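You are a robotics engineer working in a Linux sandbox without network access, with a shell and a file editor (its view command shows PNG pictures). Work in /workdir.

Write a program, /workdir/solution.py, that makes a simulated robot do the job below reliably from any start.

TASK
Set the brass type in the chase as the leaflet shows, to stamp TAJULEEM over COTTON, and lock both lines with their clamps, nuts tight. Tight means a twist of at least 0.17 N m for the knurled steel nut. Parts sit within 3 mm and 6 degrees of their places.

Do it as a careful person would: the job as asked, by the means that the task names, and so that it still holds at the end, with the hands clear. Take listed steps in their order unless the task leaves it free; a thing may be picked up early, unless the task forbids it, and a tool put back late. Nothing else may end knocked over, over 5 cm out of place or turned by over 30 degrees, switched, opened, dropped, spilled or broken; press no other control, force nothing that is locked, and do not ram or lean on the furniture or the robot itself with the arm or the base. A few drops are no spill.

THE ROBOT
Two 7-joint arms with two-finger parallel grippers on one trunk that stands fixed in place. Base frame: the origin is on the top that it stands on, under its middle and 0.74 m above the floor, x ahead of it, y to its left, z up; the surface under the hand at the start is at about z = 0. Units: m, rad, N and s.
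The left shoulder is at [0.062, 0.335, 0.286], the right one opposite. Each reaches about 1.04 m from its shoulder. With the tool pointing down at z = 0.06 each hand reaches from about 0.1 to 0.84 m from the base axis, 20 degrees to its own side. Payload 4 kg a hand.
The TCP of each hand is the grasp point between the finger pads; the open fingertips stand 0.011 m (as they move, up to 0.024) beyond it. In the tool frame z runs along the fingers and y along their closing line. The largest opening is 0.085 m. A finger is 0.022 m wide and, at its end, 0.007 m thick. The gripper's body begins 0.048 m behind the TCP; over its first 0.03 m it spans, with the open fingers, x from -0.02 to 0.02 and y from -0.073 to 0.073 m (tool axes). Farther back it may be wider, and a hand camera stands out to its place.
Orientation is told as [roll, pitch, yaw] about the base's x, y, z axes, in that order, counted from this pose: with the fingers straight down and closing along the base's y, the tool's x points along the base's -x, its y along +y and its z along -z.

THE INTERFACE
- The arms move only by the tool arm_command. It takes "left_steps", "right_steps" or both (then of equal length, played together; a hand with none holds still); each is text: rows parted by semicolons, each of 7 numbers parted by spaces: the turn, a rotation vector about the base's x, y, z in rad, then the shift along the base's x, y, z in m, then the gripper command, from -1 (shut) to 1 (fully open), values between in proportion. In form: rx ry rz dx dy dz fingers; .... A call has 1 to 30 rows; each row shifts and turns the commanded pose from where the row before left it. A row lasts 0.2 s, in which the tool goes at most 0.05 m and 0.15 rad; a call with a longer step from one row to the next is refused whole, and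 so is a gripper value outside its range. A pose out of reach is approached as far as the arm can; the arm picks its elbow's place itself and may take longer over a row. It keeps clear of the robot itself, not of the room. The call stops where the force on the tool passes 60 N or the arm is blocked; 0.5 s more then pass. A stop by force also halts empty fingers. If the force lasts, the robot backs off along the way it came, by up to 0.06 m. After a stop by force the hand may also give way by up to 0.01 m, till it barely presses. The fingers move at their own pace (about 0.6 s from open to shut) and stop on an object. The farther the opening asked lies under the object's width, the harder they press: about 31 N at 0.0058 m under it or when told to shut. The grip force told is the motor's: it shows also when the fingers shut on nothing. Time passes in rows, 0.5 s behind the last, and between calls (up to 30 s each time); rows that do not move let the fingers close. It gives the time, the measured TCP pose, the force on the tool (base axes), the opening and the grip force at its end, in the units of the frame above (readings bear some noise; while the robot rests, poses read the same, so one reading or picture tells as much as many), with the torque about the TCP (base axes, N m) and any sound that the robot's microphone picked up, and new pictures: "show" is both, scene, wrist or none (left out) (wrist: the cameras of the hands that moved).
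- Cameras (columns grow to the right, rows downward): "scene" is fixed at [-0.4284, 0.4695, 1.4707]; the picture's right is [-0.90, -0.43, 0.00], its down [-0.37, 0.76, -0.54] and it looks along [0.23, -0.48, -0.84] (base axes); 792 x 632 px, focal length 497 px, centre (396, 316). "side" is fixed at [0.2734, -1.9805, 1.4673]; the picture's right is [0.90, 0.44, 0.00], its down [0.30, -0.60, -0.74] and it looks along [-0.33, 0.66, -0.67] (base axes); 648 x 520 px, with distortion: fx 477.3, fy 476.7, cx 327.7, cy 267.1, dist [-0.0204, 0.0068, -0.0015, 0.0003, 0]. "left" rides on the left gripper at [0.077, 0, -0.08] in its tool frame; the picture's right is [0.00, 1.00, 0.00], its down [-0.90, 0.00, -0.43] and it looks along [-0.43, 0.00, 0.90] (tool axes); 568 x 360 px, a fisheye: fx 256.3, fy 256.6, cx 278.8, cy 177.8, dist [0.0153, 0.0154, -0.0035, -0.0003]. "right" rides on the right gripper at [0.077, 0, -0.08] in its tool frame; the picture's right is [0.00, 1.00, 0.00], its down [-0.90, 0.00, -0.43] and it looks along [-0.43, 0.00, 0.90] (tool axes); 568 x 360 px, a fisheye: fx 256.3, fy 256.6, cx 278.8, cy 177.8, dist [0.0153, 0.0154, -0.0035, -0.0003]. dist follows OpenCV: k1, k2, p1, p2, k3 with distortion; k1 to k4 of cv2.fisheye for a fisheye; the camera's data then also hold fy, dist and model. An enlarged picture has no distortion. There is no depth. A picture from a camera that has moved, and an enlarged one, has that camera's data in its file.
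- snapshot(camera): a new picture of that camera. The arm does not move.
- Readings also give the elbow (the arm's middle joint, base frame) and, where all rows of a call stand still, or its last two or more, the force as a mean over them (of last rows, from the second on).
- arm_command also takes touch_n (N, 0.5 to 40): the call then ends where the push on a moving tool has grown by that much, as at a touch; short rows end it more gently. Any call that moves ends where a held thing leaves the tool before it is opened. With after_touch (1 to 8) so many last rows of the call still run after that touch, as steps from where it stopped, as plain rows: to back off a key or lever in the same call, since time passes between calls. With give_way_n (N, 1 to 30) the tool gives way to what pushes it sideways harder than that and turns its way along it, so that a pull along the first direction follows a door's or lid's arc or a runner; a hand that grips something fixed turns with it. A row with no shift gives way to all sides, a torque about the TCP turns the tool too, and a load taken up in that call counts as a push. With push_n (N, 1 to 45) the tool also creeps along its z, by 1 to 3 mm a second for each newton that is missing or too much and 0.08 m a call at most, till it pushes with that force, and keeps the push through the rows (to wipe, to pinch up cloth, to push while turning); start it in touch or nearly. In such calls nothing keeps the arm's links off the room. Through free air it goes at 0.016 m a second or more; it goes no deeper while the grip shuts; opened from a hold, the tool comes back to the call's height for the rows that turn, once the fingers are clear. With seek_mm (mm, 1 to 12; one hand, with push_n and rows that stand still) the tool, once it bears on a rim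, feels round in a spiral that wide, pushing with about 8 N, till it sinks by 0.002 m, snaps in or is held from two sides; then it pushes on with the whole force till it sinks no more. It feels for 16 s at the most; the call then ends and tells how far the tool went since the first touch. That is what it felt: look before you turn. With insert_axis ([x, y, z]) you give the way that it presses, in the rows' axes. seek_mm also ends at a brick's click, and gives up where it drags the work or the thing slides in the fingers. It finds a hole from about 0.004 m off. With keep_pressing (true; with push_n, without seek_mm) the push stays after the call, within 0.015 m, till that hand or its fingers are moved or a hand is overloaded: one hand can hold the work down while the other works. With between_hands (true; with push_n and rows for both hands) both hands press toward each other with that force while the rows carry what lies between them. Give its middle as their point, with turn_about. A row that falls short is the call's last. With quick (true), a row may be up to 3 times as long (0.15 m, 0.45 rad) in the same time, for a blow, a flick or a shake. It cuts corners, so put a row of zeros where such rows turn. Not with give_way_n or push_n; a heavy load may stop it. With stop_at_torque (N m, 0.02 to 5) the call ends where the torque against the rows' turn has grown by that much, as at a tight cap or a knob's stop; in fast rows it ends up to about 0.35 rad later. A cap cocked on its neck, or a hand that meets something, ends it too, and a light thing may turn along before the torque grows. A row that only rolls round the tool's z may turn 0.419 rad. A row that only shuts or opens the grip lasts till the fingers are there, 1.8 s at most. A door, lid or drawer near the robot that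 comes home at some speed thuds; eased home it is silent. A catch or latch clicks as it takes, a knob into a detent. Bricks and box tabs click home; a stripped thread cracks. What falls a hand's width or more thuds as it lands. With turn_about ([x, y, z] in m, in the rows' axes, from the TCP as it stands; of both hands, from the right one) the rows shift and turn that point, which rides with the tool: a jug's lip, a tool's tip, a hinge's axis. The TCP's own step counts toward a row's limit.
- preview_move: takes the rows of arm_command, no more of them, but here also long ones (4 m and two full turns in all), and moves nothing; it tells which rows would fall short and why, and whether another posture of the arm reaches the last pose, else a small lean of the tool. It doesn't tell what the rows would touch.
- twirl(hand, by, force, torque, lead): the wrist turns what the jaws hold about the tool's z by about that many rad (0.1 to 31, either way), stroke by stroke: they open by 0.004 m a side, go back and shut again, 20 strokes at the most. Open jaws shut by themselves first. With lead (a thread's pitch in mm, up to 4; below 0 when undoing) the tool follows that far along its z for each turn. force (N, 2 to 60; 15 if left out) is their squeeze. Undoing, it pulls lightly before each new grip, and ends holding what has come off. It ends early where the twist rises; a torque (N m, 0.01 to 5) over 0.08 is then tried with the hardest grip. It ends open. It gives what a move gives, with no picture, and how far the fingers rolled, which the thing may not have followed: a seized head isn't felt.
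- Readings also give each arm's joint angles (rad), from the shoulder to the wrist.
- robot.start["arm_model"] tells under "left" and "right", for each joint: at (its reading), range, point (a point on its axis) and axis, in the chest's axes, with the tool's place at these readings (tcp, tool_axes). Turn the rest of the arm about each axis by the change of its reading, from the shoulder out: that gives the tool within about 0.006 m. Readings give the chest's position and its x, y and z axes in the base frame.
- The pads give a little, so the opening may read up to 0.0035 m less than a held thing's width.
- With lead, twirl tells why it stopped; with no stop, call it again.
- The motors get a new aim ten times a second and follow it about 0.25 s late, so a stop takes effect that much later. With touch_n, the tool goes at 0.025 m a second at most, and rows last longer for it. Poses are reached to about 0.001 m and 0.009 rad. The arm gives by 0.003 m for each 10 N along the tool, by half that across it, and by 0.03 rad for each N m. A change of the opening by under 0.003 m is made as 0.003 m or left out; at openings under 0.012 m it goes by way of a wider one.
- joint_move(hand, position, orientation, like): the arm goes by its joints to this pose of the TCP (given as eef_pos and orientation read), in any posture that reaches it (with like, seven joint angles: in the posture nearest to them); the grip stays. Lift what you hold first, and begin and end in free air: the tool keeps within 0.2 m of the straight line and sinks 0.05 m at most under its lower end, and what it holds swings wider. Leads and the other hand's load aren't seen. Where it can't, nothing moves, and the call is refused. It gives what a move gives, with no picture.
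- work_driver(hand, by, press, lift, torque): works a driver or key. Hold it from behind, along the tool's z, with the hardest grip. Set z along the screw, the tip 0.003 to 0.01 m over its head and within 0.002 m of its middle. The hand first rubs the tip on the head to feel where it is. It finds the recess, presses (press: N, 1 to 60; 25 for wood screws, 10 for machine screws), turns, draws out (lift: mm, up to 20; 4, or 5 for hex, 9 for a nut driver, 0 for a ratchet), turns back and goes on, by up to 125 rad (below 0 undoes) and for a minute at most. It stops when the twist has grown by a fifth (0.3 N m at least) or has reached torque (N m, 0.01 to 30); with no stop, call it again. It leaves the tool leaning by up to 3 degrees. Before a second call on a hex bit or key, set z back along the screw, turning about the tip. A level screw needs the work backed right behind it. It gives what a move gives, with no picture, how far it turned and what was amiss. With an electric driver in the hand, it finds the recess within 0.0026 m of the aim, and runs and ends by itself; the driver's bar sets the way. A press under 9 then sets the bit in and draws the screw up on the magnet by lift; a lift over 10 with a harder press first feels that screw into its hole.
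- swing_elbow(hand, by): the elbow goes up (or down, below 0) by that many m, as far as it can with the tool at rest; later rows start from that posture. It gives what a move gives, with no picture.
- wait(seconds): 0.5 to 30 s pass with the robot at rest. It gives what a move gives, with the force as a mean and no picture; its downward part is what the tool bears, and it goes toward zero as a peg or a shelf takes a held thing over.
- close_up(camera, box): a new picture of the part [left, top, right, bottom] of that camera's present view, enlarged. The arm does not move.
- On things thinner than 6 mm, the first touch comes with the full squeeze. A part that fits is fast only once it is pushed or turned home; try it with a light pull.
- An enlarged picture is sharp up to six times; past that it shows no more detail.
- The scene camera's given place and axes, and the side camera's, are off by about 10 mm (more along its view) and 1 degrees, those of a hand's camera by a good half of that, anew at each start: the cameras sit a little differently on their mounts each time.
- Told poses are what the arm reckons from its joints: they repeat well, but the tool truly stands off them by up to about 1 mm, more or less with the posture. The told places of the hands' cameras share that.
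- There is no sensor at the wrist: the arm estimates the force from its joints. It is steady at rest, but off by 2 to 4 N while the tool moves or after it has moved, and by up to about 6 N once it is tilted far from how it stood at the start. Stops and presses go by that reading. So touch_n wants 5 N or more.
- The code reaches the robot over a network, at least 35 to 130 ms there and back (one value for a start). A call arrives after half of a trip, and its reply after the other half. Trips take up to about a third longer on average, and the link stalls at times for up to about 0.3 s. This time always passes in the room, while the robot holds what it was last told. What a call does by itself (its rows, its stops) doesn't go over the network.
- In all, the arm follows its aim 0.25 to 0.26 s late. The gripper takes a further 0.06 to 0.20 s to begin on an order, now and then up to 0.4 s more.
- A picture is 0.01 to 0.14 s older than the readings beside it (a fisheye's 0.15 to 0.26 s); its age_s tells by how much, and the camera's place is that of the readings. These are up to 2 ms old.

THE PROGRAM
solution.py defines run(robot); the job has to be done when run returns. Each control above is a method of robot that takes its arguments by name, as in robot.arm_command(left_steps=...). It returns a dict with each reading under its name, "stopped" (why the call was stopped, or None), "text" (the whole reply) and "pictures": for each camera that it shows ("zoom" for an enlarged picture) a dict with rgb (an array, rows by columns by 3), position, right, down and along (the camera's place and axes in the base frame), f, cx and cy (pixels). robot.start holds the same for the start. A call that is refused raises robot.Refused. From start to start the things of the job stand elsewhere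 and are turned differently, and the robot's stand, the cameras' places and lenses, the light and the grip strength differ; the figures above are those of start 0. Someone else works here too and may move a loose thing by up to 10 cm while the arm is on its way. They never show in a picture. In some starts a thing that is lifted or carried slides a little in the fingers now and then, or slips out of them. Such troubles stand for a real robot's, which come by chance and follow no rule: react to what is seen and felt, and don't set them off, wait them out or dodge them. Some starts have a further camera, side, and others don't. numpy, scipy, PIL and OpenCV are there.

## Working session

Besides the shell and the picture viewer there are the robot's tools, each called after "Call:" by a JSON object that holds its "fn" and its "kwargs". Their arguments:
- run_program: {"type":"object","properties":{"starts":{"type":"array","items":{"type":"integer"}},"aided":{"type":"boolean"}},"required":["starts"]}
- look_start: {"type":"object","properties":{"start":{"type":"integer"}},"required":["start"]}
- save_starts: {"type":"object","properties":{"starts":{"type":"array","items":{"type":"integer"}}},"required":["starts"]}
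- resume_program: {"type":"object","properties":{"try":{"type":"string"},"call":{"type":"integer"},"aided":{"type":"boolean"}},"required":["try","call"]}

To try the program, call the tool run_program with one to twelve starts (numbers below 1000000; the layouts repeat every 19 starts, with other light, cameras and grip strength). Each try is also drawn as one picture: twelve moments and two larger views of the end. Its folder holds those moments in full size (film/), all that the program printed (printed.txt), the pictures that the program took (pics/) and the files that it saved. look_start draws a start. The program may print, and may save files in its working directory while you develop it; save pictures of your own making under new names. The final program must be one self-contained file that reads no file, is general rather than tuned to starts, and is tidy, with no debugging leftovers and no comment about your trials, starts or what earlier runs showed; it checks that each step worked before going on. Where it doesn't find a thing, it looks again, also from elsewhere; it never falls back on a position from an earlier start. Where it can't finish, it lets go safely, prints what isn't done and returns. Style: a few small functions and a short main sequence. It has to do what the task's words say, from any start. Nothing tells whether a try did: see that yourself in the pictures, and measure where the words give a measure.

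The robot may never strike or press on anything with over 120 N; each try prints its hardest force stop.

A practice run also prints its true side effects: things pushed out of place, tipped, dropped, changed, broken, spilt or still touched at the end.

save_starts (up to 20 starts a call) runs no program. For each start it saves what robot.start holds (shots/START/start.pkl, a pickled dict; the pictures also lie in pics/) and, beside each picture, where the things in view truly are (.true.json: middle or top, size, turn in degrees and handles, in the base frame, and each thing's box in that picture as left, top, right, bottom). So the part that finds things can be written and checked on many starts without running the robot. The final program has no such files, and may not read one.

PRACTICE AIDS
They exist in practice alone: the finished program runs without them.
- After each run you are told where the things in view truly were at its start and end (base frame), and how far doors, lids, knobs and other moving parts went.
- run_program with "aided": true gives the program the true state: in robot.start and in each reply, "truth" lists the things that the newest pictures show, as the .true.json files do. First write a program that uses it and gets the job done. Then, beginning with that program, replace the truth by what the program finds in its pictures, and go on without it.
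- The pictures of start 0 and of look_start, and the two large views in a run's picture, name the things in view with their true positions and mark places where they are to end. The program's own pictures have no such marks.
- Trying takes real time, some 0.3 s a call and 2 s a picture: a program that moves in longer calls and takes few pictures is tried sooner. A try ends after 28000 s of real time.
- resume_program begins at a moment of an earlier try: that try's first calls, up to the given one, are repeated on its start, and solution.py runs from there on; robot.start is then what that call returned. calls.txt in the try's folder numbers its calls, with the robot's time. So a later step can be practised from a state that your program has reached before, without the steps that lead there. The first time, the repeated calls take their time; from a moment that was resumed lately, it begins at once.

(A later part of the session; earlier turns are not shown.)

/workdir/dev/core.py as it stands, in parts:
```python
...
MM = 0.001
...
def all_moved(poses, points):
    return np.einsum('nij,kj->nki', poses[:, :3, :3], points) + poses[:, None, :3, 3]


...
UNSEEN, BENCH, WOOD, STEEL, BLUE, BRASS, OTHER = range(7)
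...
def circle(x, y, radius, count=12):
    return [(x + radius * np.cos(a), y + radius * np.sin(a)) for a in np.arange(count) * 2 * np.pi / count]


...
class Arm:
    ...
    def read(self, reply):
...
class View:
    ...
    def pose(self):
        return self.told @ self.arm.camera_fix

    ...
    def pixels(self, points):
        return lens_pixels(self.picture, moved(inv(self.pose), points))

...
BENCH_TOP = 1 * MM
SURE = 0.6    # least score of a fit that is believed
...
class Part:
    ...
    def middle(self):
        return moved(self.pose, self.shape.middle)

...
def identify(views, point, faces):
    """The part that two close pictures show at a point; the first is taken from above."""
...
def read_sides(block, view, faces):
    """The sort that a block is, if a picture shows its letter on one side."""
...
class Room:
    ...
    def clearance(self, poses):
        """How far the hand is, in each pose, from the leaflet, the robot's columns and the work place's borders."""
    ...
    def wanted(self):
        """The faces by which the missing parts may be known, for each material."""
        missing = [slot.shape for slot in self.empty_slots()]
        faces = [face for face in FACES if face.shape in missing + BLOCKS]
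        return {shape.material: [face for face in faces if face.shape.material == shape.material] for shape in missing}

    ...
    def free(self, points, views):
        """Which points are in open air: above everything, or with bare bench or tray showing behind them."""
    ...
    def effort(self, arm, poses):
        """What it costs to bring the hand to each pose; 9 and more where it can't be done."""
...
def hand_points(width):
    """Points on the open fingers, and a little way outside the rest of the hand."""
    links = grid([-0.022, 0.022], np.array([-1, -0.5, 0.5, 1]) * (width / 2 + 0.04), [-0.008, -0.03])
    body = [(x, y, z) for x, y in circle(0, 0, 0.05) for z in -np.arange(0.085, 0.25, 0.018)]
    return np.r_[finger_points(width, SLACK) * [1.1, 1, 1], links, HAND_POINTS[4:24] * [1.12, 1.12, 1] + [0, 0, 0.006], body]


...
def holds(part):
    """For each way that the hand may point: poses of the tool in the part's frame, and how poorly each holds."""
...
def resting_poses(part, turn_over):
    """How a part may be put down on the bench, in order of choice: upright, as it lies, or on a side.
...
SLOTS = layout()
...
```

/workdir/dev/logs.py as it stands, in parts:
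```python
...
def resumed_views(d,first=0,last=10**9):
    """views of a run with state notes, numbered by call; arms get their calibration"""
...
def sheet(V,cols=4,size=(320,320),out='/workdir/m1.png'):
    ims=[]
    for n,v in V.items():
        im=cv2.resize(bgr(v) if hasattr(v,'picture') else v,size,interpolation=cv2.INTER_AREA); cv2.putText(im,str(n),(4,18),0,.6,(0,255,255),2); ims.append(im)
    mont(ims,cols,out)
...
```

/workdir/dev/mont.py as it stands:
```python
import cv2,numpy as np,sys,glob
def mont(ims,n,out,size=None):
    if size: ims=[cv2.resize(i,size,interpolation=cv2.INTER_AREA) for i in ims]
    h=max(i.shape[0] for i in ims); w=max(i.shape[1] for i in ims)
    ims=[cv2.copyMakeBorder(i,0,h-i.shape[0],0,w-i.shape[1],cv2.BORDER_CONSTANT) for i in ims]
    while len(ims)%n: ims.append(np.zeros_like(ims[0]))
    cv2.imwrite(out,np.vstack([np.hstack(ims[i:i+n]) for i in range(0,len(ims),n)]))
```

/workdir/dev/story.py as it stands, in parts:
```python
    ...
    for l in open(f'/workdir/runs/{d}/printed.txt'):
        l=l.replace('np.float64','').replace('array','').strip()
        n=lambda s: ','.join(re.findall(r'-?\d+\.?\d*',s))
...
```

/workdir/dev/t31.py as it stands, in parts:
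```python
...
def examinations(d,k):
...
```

View /workdir/m1.png

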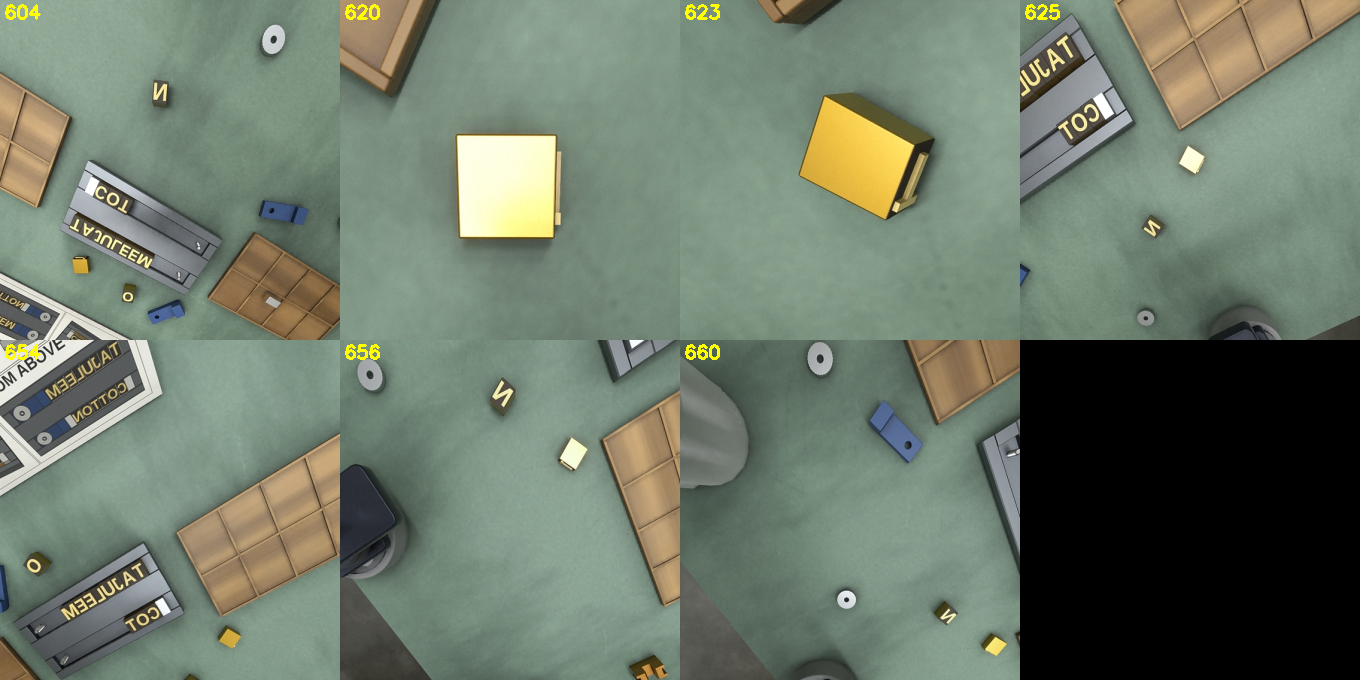

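```bash
cd /workdir; cat > /tmp/a.py <<'E'
# connected bright regions in enlarged pictures of several runs: their colour
import sys,glob,json; sys.path.insert(0,'/workdir/dev')
import cv2,numpy as np
from mont import mont
ims=[]
for run in sorted(glob.glob('runs/03[234]_*')):
    got=[]
    for f in sorted(glob.glob(run+'/pics/*zoom.png'))[::2]:
        im=cv2.imread(f)[:,:,::-1]; b=cv2.GaussianBlur(im.astype(np.float32),(0,0),0.8)
        m=cv2.morphologyEx(np.uint8(b[...,1]>238),cv2.MORPH_OPEN,np.ones((31,31)))
        n,lab,st,_=cv2.connectedComponentsWithStats(m)
        if n<2: continue
        L=np.log(b+10); r,g,bl=cv2.split(L); gr=(g-r>0.08)&(g-bl>-0.03)&(g>3.7)
        if gr.mean()<0.03: continue
        bench=np.median(L[gr],axis=0); k=1+st[1:,4].argmax(); x,y,w,h,a=st[k]
        if a<4000: continue
        px=b[lab==k]; d=np.log(px+10)-bench
        got.append((np.median(px[:,2]-px[:,1]),np.median(px,0).round(),np.percentile(d[:,2]-d[:,1],[5,50,95]).round(2),(bench-bench[1]).round(2),im[max(y-30,0):y+h+30,max(x-30,0):x+w+30,::-1]))
    got.sort(key=lambda g:g[0])
    pick=[got[i] for i in sorted({0,len(got)//4,len(got)//2,len(got)-1})] if got else []
    for g in pick:
        print(len(ims),run[5:],*g[1:4]); im=cv2.resize(g[4],(110,110),interpolation=cv2.INTER_AREA); cv2.putText(im,str(len(ims)),(2,14),0,.5,(0,0,255),2); ims.append(im)
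mont(ims,11,'/workdir/m1.png')
E
python3 /tmp/a.py
```

```text
0 032_start6 [252. 250. 244.] [0.12 0.12 0.13] [-0.13  0.   -0.15]
1 032_start6 [248. 252. 250.] [0.13 0.14 0.15] [-0.17  0.   -0.15]
2 032_start6 [255. 255. 254.] [0.16 0.16 0.16] [-0.14  0.   -0.16]
3 032_start6 [250. 252. 254.] [0.15 0.15 0.16] [-0.17  0.   -0.15]
4 032_start7 [252. 250. 250.] [0.14 0.15 0.16] [-0.14  0.   -0.15]
5 032_start7 [251. 249. 250.] [0.14 0.15 0.16] [-0.14  0.   -0.15]
6 032_start7 [234. 242. 248.] [0.13 0.14 0.14] [-0.16  0.   -0.11]
7 032_start7 [239. 247. 254.] [0.14 0.14 0.14] [-0.16  0.   -0.11]
8 032_start8 [255. 255. 255.] [0.14 0.17 0.17] [-0.12  0.   -0.17]
9 032_start8 [255. 255. 255.] [0.14 0.15 0.15] [-0.1   0.   -0.15]
10 032_start8 [255. 255. 255.] [0.15 0.16 0.17] [-0.11  0.   -0.16]
11 032_start9 [254. 246. 241.] [0.11 0.11 0.12] [-0.09  0.   -0.14]
12 032_start9 [255. 250. 246.] [0.13 0.14 0.14] [-0.11  0.   -0.16]
13 032_start9 [255. 253. 248.] [0.11 0.11 0.12] [-0.09  0.   -0.13]
14 033_start1 [254. 254. 253.] [0.14 0.18 0.19] [-0.09  0.   -0.18]
15 033_start1 [254. 254. 254.] [0.16 0.16 0.16] [-0.13  0.   -0.16]
16 033_start1 [254. 254. 254.] [0.15 0.16 0.16] [-0.13  0.   -0.16]
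17 033_start1 [254. 254. 254.] [0.13 0.14 0.14] [-0.11  0.   -0.14]
18 033_start3 [254. 253. 254.] [0.13 0.13 0.14] [-0.14  0.   -0.13]
19 033_start4 [255. 253. 116.] [-0.75 -0.67 -0.54] [-0.23  0.   -0.07]
20 033_start4 [255. 255. 172.] [-0.43 -0.32 -0.27] [-0.22  0.   -0.05]
21 033_start4 [254. 255. 255.] [0.07 0.07 0.07] [-0.21  0.   -0.07]
22 033_start4 [232. 242. 249.] [0.04 0.05 0.05] [-0.1   0.   -0.02]
23 033_start7 [254. 254. 155.] [-0.63 -0.33 -0.22] [-0.13  0.   -0.14]
24 033_start7 [233. 242. 245.] [0.14 0.14 0.15] [-0.17  0.   -0.13]
25 034_start19 [252. 254. 254.] [0.13 0.15 0.15] [-0.16  0.   -0.15]
26 034_start21 [253. 250. 245.] [0.16 0.16 0.17] [-0.12  0.   -0.18]
27 034_start21 [254. 254. 254.] [0.14 0.18 0.18] [-0.12  0.   -0.18]
28 034_start21 [246. 255. 255.] [0.12 0.12 0.13] [-0.18  0.   -0.12]
29 034_start21 [236. 250. 251.] [0.13 0.14 0.14] [-0.19  0.   -0.14]
30 034_start23 [255. 253. 151.] [-0.52 -0.39 -0.2 ] [-0.14  0.   -0.11]
31 034_start23 [254. 250. 175.] [-0.25 -0.24 -0.21] [-0.14  0.   -0.1 ]
32 034_start23 [249. 250. 250.] [0.11 0.11 0.12] [-0.15  0.   -0.11]
33 034_start23 [243. 248. 252.] [0.13 0.13 0.13] [-0.16  0.   -0.11]
34 034_start24 [245. 245. 239.] [0.13 0.13 0.14] [-0.14  0.   -0.16]
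35 034_start24 [253. 253. 247.] [0.1  0.11 0.13] [-0.11  0.   -0.13]
36 034_start24 [254. 254. 254.] [0.13 0.16 0.16] [-0.14  0.   -0.16]
37 034_start24 [254. 254. 254.] [0.14 0.16 0.16] [-0.14  0.   -0.16]
38 034_start25 [238. 242. 237.] [0.11 0.11 0.12] [-0.15  0.   -0.13]
39 034_start25 [238. 246. 243.] [0.11 0.12 0.12] [-0.15  0.   -0.13]
40 034_start25 [254. 254. 254.] [0.13 0.14 0.14] [-0.17  0.   -0.14]
41 034_start25 [254. 254. 254.] [0.14 0.14 0.14] [-0.17  0.   -0.14]
42 034_start27 [254. 250. 140.] [-0.43 -0.34 -0.27] [-0.09  0.   -0.21]
43 034_start27 [254. 245. 147.] [-0.32 -0.28 -0.23] [-0.09  0.   -0.21]
44 034_start27 [254. 252. 243.] [0.15 0.17 0.2 ] [-0.1   0.   -0.21]
45 034_start27 [254. 254. 253.] [0.17 0.19 0.2 ] [-0.09  0.   -0.2 ]
```

View /workdir/m1.png

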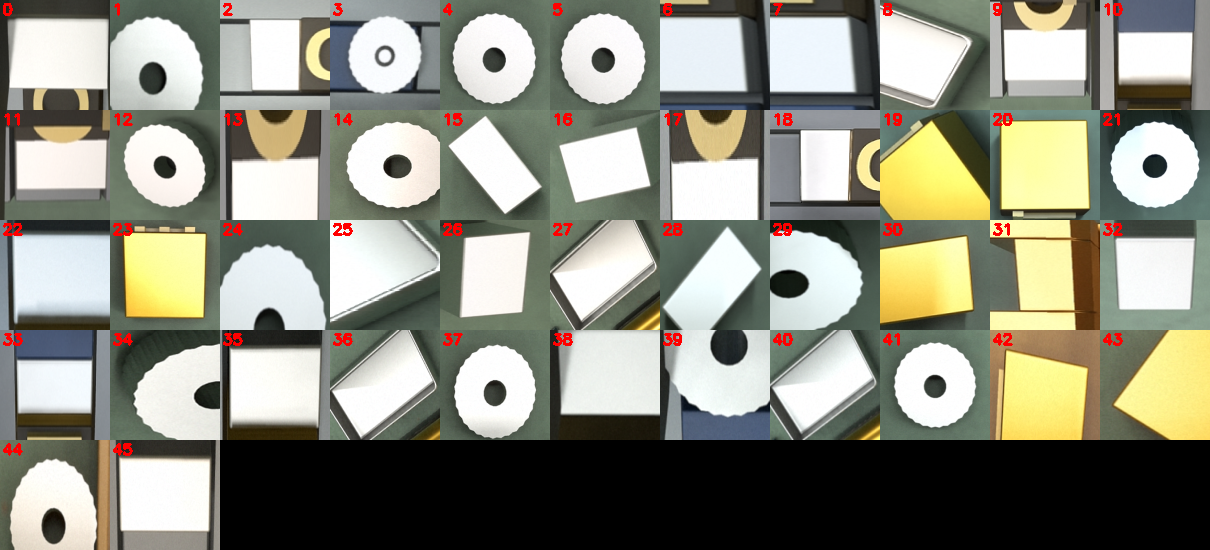

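```bash
cd /workdir; cat > /tmp/a.py <<'E'
import sys; sys.path.insert(0,'/workdir/dev')
from logs import *
room,V=resumed_views('runs/034_start23',615,760)
for n in (620,625,656):
    v=V[n]; px=np.int32(v.pixels(np.array([0.242,-0.054,0.014]))); r=int(0.008*v.picture['f']/0.37) if n!=620 else 80
    p=v.picture['rgb'][px[1]-r:px[1]+r,px[0]-r:px[0]+r].reshape(-1,3); print(n,np.percentile(p,[5,50,95],axis=0).round().tolist(),np.percentile(v.blue[px[1]-r:px[1]+r,px[0]-r:px[0]+r],[5,50,95]).round(2))
target=np.array([0.216,-0.387,0.014]); S={}
for n,v in V.items():
    px=v.pixels(target); h,w=v.image.shape[:2]
    if 0<px[0]<w and 0<px[1]<h and v.picture.get('model')!='fisheye': S[n]=v
print(list(S))
sheet(dict(list(S.items())[-12:]),4,(300,300))
E
python3 /tmp/a.py
```

```text
620 [[251.0, 243.0, 131.0], [255.0, 255.0, 210.0], [255.0, 255.0, 230.0]] [-0.46 -0.07  0.01]
625 [[253.0, 252.0, 214.0], [255.0, 255.0, 221.0], [255.0, 255.0, 224.0]] [-0.05 -0.02 -0.  ]
656 [[245.0, 252.0, 213.0], [247.0, 253.0, 219.0], [248.0, 255.0, 224.0]] [-0.06 -0.03 -0.01]
[635, 638, 640, 643, 648, 652, 683, 688, 691, 693, 698, 702, 704, 706, 711, 753, 757, 760]
```

View /workdir/m1.png

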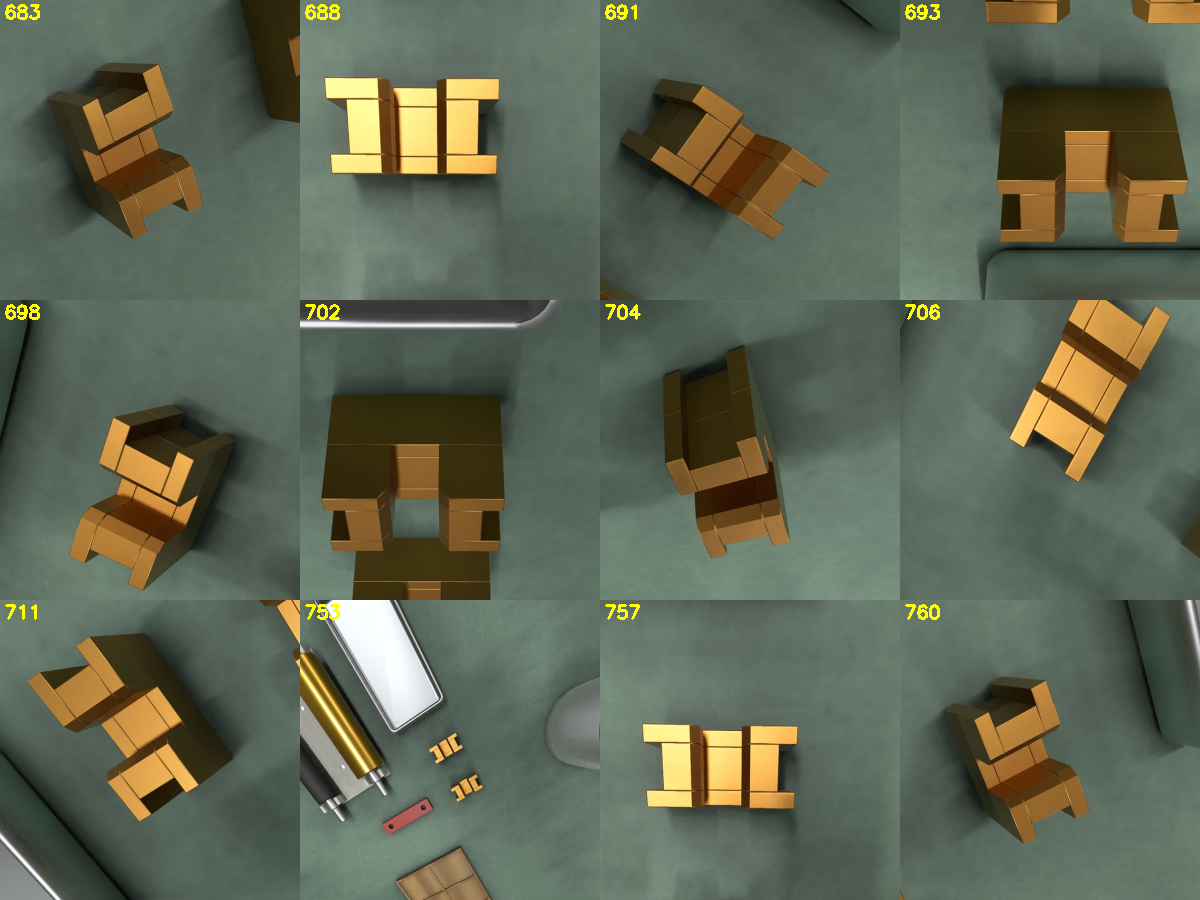

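```bash
cd /workdir; cat dev/t29.py; awk '/^== 12 /,/^== 13 /' runs/033_start4/printed.txt | grep -E '^(shift|examined|take|Try)' | cut -c1-150 | sed 's/np.float64//g'; awk '/^== 12 /,/^== 13 /' runs/033_start3/printed.txt | grep -E '^(shift|examined|take|Try)' | cut -c1-150 | sed 's/np.float64//g'
```

```text
# stand-up feasibility offline, with the bench pictures of a run
import sys,time; sys.path.insert(0,'/workdir/dev')
from logs import *
d=sys.argv[1]; n=int(sys.argv[2])
room,V=resumed_views(d,n,n+1); views=list(V.values())
room.look=lambda *a,**k: views[0]; views[0].arm.view=lambda *a: views[1]
for a in room.arms: a.parked=True
rng=np.random.default_rng(0)
spots = moved(room.middle, grid(np.arange(-6, 7) * 0.04, [-0.2, -0.17, -0.14, -0.11, -0.09, 0.09], [0]))
disc = np.array([(*point, 2 * MM) for scale in (0.2, 0.45, 0.7, 1) for point in circle(0, 0, scale, 16)])
spots = spots[room.free(spots[:, None] + disc * [0.03,0.03, 1], views).all(1)]
spots=spots[np.argsort(norm(spots-room.chase[:3,3],axis=1))[:8]]; print(len(spots))
for name,turn in [("J",EY),("clamp",EX),("nut",EX)]:
    out=[];t=time.time()
    for i in range(8):
        s=SHAPES[name]; pose=frame(turn=rng.uniform(0,6.28)*EZ)@frame(turn=turn*np.pi/2)
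        pose=frame(spots[i%len(spots)]*[1,1,0]+[*-moved(pose,s.middle)[:2],BENCH_TOP-moved(pose,s.corners)[:,2].min()])@pose
        p=Part(s.faces[0],pose,1,views); plan=shifting_plan(room,p,False)
        lean=lambda T: int(np.degrees(np.arccos(min(1,-T[2,2]))))
        out.append('-' if not plan else 'lie' if abs(plan.goal[2,2])<0.5 else f'{plan.cost:.1f}:{lean(p.pose@plan.grip)}/{lean(plan.goal@plan.grip)}')
    print(name,turn,out,round((time.time()-t)/8,1),'s')
examined block [0.222 0.369 0.014] 0.88 -> None
examined block [ 0.253 -0.091  0.01 ] 0.78 -> None
examined block [ 0.248 -0.021  0.01 ] 0.77 -> ('T', (0.82))
shift False [ 0.443 -0.039  0.008]
take left 1.69 seen 0.73 [-0.1  0.6  0.2]
examined T [ 0.434 -0.044  0.008] 1.0 -> ('T', (0.8))
shift False [ 0.263 -0.039  0.008]
take left 1.92 seen 0.72 [-0.2 -0.3  0.1]
examined T [ 0.254 -0.044  0.008] 1.0 -> ('T', (0.82))
shift False [ 0.439 -0.093  0.008]
take left 1.78 seen 0.68 [-0.3  0.3  0.6]
examined T [ 0.434 -0.084  0.008] 1.0 -> ('T', (0.79))
shift False [ 0.257 -0.006  0.003]
take right 3.42 seen 0.65 [-0.9 -0.3 -0.9]
Trying again: the fingers are empty
examined block [ 0.429 -0.081  0.01 ] 0.85 -> ('T', (0.81))
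shift False [0.237 0.154 0.003]
take right 3.2 seen 0.83 [-0.  -0.4 -0.1]
examined T [0.234 0.156 0.013] 1.0 -> ('T', (0.9))
take right 1.07 seen 0.89 [-0.2 -0.1 -0.1]
examined T [0.255 0.144 0.008] 0.79 -> ('T', (0.84))
shift False [ 0.455 -0.127  0.008]
take right 2.0 seen 0.8 [0.1 0.1 0.3]
examined T [ 0.446 -0.122  0.008] 1.0 -> ('T', (0.78))
shift False [ 0.271 -0.051  0.008]
take right 1.95 seen 0.74 [0.9 0.4 0.2]
examined T [ 0.266 -0.042  0.008] 1.0 -> ('T', (0.82))
shift False [ 0.446 -0.365  0.003]
take right 3.38 seen 0.88 [0.3 0.2 0.3]
examined T [ 0.446 -0.362  0.013] 1.0 -> ('T', (0.9))
take right 1.04 seen 0.91 [-0.3  0.   0.3]
```

```bash
cd /workdir; cat > dev/t34.py <<'E'
# replays examinations of lying sorts and tells what bars standing them up
import sys,time; sys.path.insert(0,'/workdir/dev')
from t31 import *
d='runs/'+sys.argv[1]; k=int(sys.argv[2])
room,V,ex=examinations(d,k); slot=SLOTS[k]; ns=list(V)
for a in room.arms: a.parked=True
for n,p,top,second,wide in ex[:int(sys.argv[3])]:
    faces=room.wanted()[BRASS]; part=identify([top,second],p,faces)
    if not part or part.score<SURE or part.name!='block': continue
    i=ns.index(n)+2; got=None
    while not got and i<len(ns) and i<ns.index(n)+6: got=read_sides(part,V[ns[i]],faces); i+=1
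    if not got: continue
    part=got; part.views.append(wide); views=[V[ns[i]],V[ns[i+1]]]
    print(n,part.name,part.middle.round(3),'top dir',part.pose[:3,2].round(2))
    rest=next(resting_poses(part,False))
    for grips,poor,width in holds(part):
        if not len(grips): continue
        lean=np.degrees(np.arccos(-(part.pose@grips[0])[2,2])); lean2=np.degrees(np.arccos(-(rest@grips[0])[2,2]))
        if lean2>70: continue
        f1=all_moved(rest@grips,hand_points(width))[...,2].min(1)>BENCH_TOP+1.5*MM
        fr=room.free(all_moved(part.pose@grips,hand_points(width)),part.views); f2=fr.all(1)
        f3=(all_moved(part.pose@grips,hand_points(width))[...,2].min(1)>BENCH_TOP+1.2*MM)
        j=(f1&f2).argmax()
        print('   lean',round(lean),round(lean2),'w',round(width/MM,1),'n',len(grips),'goal ok',f1.sum(),'above bench',f3.sum(),'free',f2.sum(),'both',(f1&f2).sum(),'effort',[round(room.effort(a,(part.pose@grips[j])[None])[0],1) for a in room.arms],'gap',room.clearance((part.pose@grips[j])[None]).round(3))
E
timeout 550 python3 dev/t34.py 033_start4 12 6
```

```text
557 T [ 0.249 -0.021  0.008] top dir [-0.84 -0.54  0.  ]
   lean 60 12 w 20.8 n 250 goal ok 250 above bench 0 free 0 both 0 effort [np.float64(1.9), np.float64(11.4)] gap [0.038]
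   lean 50 22 w 20.8 n 240 goal ok 223 above bench 0 free 0 both 0 effort [np.float64(1.4), np.float64(10.9)] gap [0.038]
   lean 40 32 w 20.8 n 247 goal ok 195 above bench 0 free 0 both 0 effort [np.float64(1.1), np.float64(10.6)] gap [0.038]
   lean 30 42 w 20.8 n 282 goal ok 185 above bench 96 free 0 both 0 effort [np.float64(0.9), np.float64(10.4)] gap [0.039]
   lean 20 52 w 20.8 n 325 goal ok 179 above bench 138 free 0 both 0 effort [np.float64(0.8), np.float64(1.2)] gap [0.052]
   lean 10 62 w 20.8 n 378 goal ok 177 above bench 194 free 9 both 0 effort [np.float64(0.6), np.float64(10.1)] gap [0.081]
   lean 10 62 w 20.8 n 378 goal ok 0 above bench 194 free 9 both 0 effort [np.float64(0.6), np.float64(10.1)] gap [0.117]
   lean 20 52 w 20.8 n 325 goal ok 0 above bench 138 free 0 both 0 effort [np.float64(0.9), np.float64(10.2)] gap [0.082]
   lean 30 42 w 20.8 n 282 goal ok 35 above bench 96 free 0 both 0 effort [np.float64(1.1), np.float64(10.4)] gap [0.069]
   lean 40 32 w 20.8 n 247 goal ok 195 above bench 62 free 0 both 0 effort [np.float64(1.4), np.float64(10.6)] gap [0.069]
   lean 50 22 w 20.8 n 240 goal ok 223 above bench 51 free 0 both 0 effort [np.float64(1.7), np.float64(10.9)] gap [0.049]
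   lean 60 12 w 20.8 n 250 goal ok 250 above bench 46 free 0 both 0 effort [np.float64(2.3), np.float64(11.4)] gap [0.049]
591 T [ 0.434 -0.044  0.008] top dir [-0.86 -0.51  0.  ]
   lean 60 12 w 20.8 n 250 goal ok 250 above bench 0 free 0 both 0 effort [np.float64(1.9), np.float64(11.4)] gap [0.048]
   lean 50 22 w 20.8 n 240 goal ok 223 above bench 0 free 0 both 0 effort [np.float64(1.4), np.float64(10.9)] gap [0.047]
   lean 40 32 w 20.8 n 247 goal ok 195 above bench 0 free 0 both 0 effort [np.float64(1.1), np.float64(10.6)] gap [0.045]
   lean 30 42 w 20.8 n 282 goal ok 185 above bench 96 free 0 both 0 effort [np.float64(0.9), np.float64(1.1)] gap [0.043]
   lean 20 52 w 20.8 n 325 goal ok 179 above bench 138 free 0 both 0 effort [np.float64(0.8), np.float64(10.2)] gap [0.041]
   lean 10 62 w 20.8 n 378 goal ok 177 above bench 194 free 0 both 0 effort [np.float64(0.6), np.float64(10.1)] gap [0.037]
   lean 10 62 w 20.8 n 378 goal ok 0 above bench 194 free 0 both 0 effort [np.float64(0.6), np.float64(0.8)] gap [0.031]
   lean 20 52 w 20.8 n 325 goal ok 0 above bench 138 free 0 both 0 effort [np.float64(0.8), np.float64(10.2)] gap [0.041]
   lean 30 42 w 20.8 n 282 goal ok 35 above bench 96 free 0 both 0 effort [np.float64(1.0), np.float64(10.4)] gap [0.043]
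   lean 40 32 w 20.8 n 247 goal ok 195 above bench 62 free 0 both 0 effort [np.float64(1.2), np.float64(10.6)] gap [0.045]
   lean 50 22 w 20.8 n 240 goal ok 223 above bench 51 free 0 both 0 effort [np.float64(1.6), np.float64(10.9)] gap [0.047]
   lean 60 12 w 20.8 n 250 goal ok 250 above bench 46 free 0 both 0 effort [np.float64(2.2), np.float64(11.4)] gap [0.048]
622 T [ 0.255 -0.043  0.008] top dir [-0.87 -0.5   0.  ]
   lean 60 12 w 20.8 n 250 goal ok 250 above bench 0 free 0 both 0 effort [np.float64(1.9), np.float64(11.4)] gap [0.05]
   lean 50 22 w 20.8 n 240 goal ok 223 above bench 0 free 0 both 0 effort [np.float64(1.4), np.float64(10.9)] gap [0.05]
   lean 40 32 w 20.8 n 247 goal ok 195 above bench 0 free 0 both 0 effort [np.float64(1.1), np.float64(10.6)] gap [0.049]
   lean 30 42 w 20.8 n 282 goal ok 185 above bench 96 free 0 both 0 effort [np.float64(0.9), np.float64(10.4)] gap [0.051]
   lean 20 52 w 20.8 n 325 goal ok 179 above bench 138 free 0 both 0 effort [np.float64(0.8), np.float64(10.2)] gap [0.063]
   lean 10 62 w 20.8 n 378 goal ok 177 above bench 194 free 0 both 0 effort [np.float64(0.6), np.float64(10.1)] gap [0.092]
   lean 10 62 w 20.8 n 378 goal ok 0 above bench 194 free 0 both 0 effort [np.float64(0.6), np.float64(10.1)] gap [0.125]
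   lean 20 52 w 20.8 n 325 goal ok 0 above bench 138 free 0 both 0 effort [np.float64(0.8), np.float64(10.2)] gap [0.094]
   lean 30 42 w 20.8 n 282 goal ok 35 above bench 96 free 0 both 0 effort [np.float64(1.1), np.float64(10.4)] gap [0.08]
   lean 40 32 w 20.8 n 247 goal ok 195 above bench 62 free 0 both 0 effort [np.float64(1.3), np.float64(10.6)] gap [0.081]
   lean 50 22 w 20.8 n 240 goal ok 223 above bench 51 free 0 both 0 effort [np.float64(1.7), np.float64(10.9)] gap [0.061]
   lean 60 12 w 20.8 n 250 goal ok 250 above bench 46 free 0 both 0 effort [np.float64(2.3), np.float64(11.4)] gap [0.06]
655 T [ 0.434 -0.084  0.008] top dir [-0.5   0.87  0.  ]
   lean 60 12 w 20.8 n 250 goal ok 250 above bench 0 free 0 both 0 effort [np.float64(2.2), np.float64(2.0)] gap [0.029]
   lean 50 22 w 20.8 n 240 goal ok 223 above bench 0 free 0 both 0 effort [np.float64(1.5), np.float64(1.4)] gap [0.033]
   lean 40 32 w 20.8 n 247 goal ok 195 above bench 0 free 0 both 0 effort [np.float64(1.1), np.float64(1.1)] gap [0.033]
   lean 30 42 w 20.8 n 282 goal ok 185 above bench 96 free 46 both 0 effort [np.float64(10.4), np.float64(0.9)] gap [0.03]
   lean 20 52 w 20.8 n 325 goal ok 179 above bench 138 free 138 both 52 effort [np.float64(10.3), np.float64(0.8)] gap [0.029]
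   lean 10 62 w 20.8 n 378 goal ok 177 above bench 194 free 131 both 60 effort [np.float64(1.1), np.float64(0.7)] gap [0.025]
   lean 10 62 w 20.8 n 378 goal ok 0 above bench 194 free 131 both 0 effort [np.float64(0.8), np.float64(0.7)] gap [0.02]
   lean 20 52 w 20.8 n 325 goal ok 0 above bench 138 free 138 both 0 effort [np.float64(10.3), np.float64(0.9)] gap [0.025]
   lean 30 42 w 20.8 n 282 goal ok 35 above bench 96 free 96 both 1 effort [np.float64(10.4), np.float64(1.1)] gap [0.037]
   lean 40 32 w 20.8 n 247 goal ok 195 above bench 62 free 62 both 31 effort [np.float64(10.6), np.float64(1.3)] gap [0.036]
   lean 50 22 w 20.8 n 240 goal ok 223 above bench 51 free 51 both 38 effort [np.float64(10.9), np.float64(1.7)] gap [0.035]
   lean 60 12 w 20.8 n 250 goal ok 250 above bench 46 free 0 both 0 effort [np.float64(11.5), np.float64(2.2)] gap [0.029]
```

```bash
cd /workdir; python3 - <<'E'
s=open('dev/t34.py').read()
i=s.index('    rest=next(')
s=s[:i]+'''    for grips,poor,width in holds(part):
        if not len(grips): continue
        lean=np.degrees(np.arccos(-(part.pose@grips[0])[2,2]))
        if abs(lean-20)>3 or abs(width-0.0208)>1e-4: continue
        P=all_moved(part.pose@grips,hand_points(width)); fr=room.free(P,part.views); j=fr.sum(1).argmax()
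        print(fr[j].size-fr[j].sum(),(hand_points(width)[~fr[j]]/MM).round()[:6].tolist(),(P[j][~fr[j]][:6,2]/MM).round())
        for v in (part.views[0],part.views[-1]):
            im=bgr(v); im[v.lowness==0]//=3
            for q,ok in zip(v.pixels(P[j]),fr[j]): cv2.circle(im,tuple(np.int32(q)),2 if ok else 4,(0,255,0) if ok else (0,0,255),-1)
            ims.append(cv2.resize(im,(340,300)))
        break
mont(ims,4,'/workdir/m1.png')
'''
s=s.replace("for a in room.arms: a.parked=True","ims=[]")
open('dev/t35.py','w').write(s)
E
timeout 550 python3 dev/t35.py 033_start4 12 6
```

```text
557 T [ 0.249 -0.021  0.008] top dir [-0.84 -0.54  0.  ]
1 [[22.0, 78.0, -14.0]] [36.]
591 T [ 0.434 -0.044  0.008] top dir [-0.86 -0.51  0.  ]
2 [[22.0, -50.0, -8.0], [22.0, -78.0, -14.0]] [30. 35.]
622 T [ 0.255 -0.043  0.008] top dir [-0.87 -0.5   0.  ]
2 [[22.0, -50.0, -8.0], [22.0, -78.0, -14.0]] [29. 35.]
655 T [ 0.434 -0.084  0.008] top dir [-0.5   0.87  0.  ]
0 [] []
```

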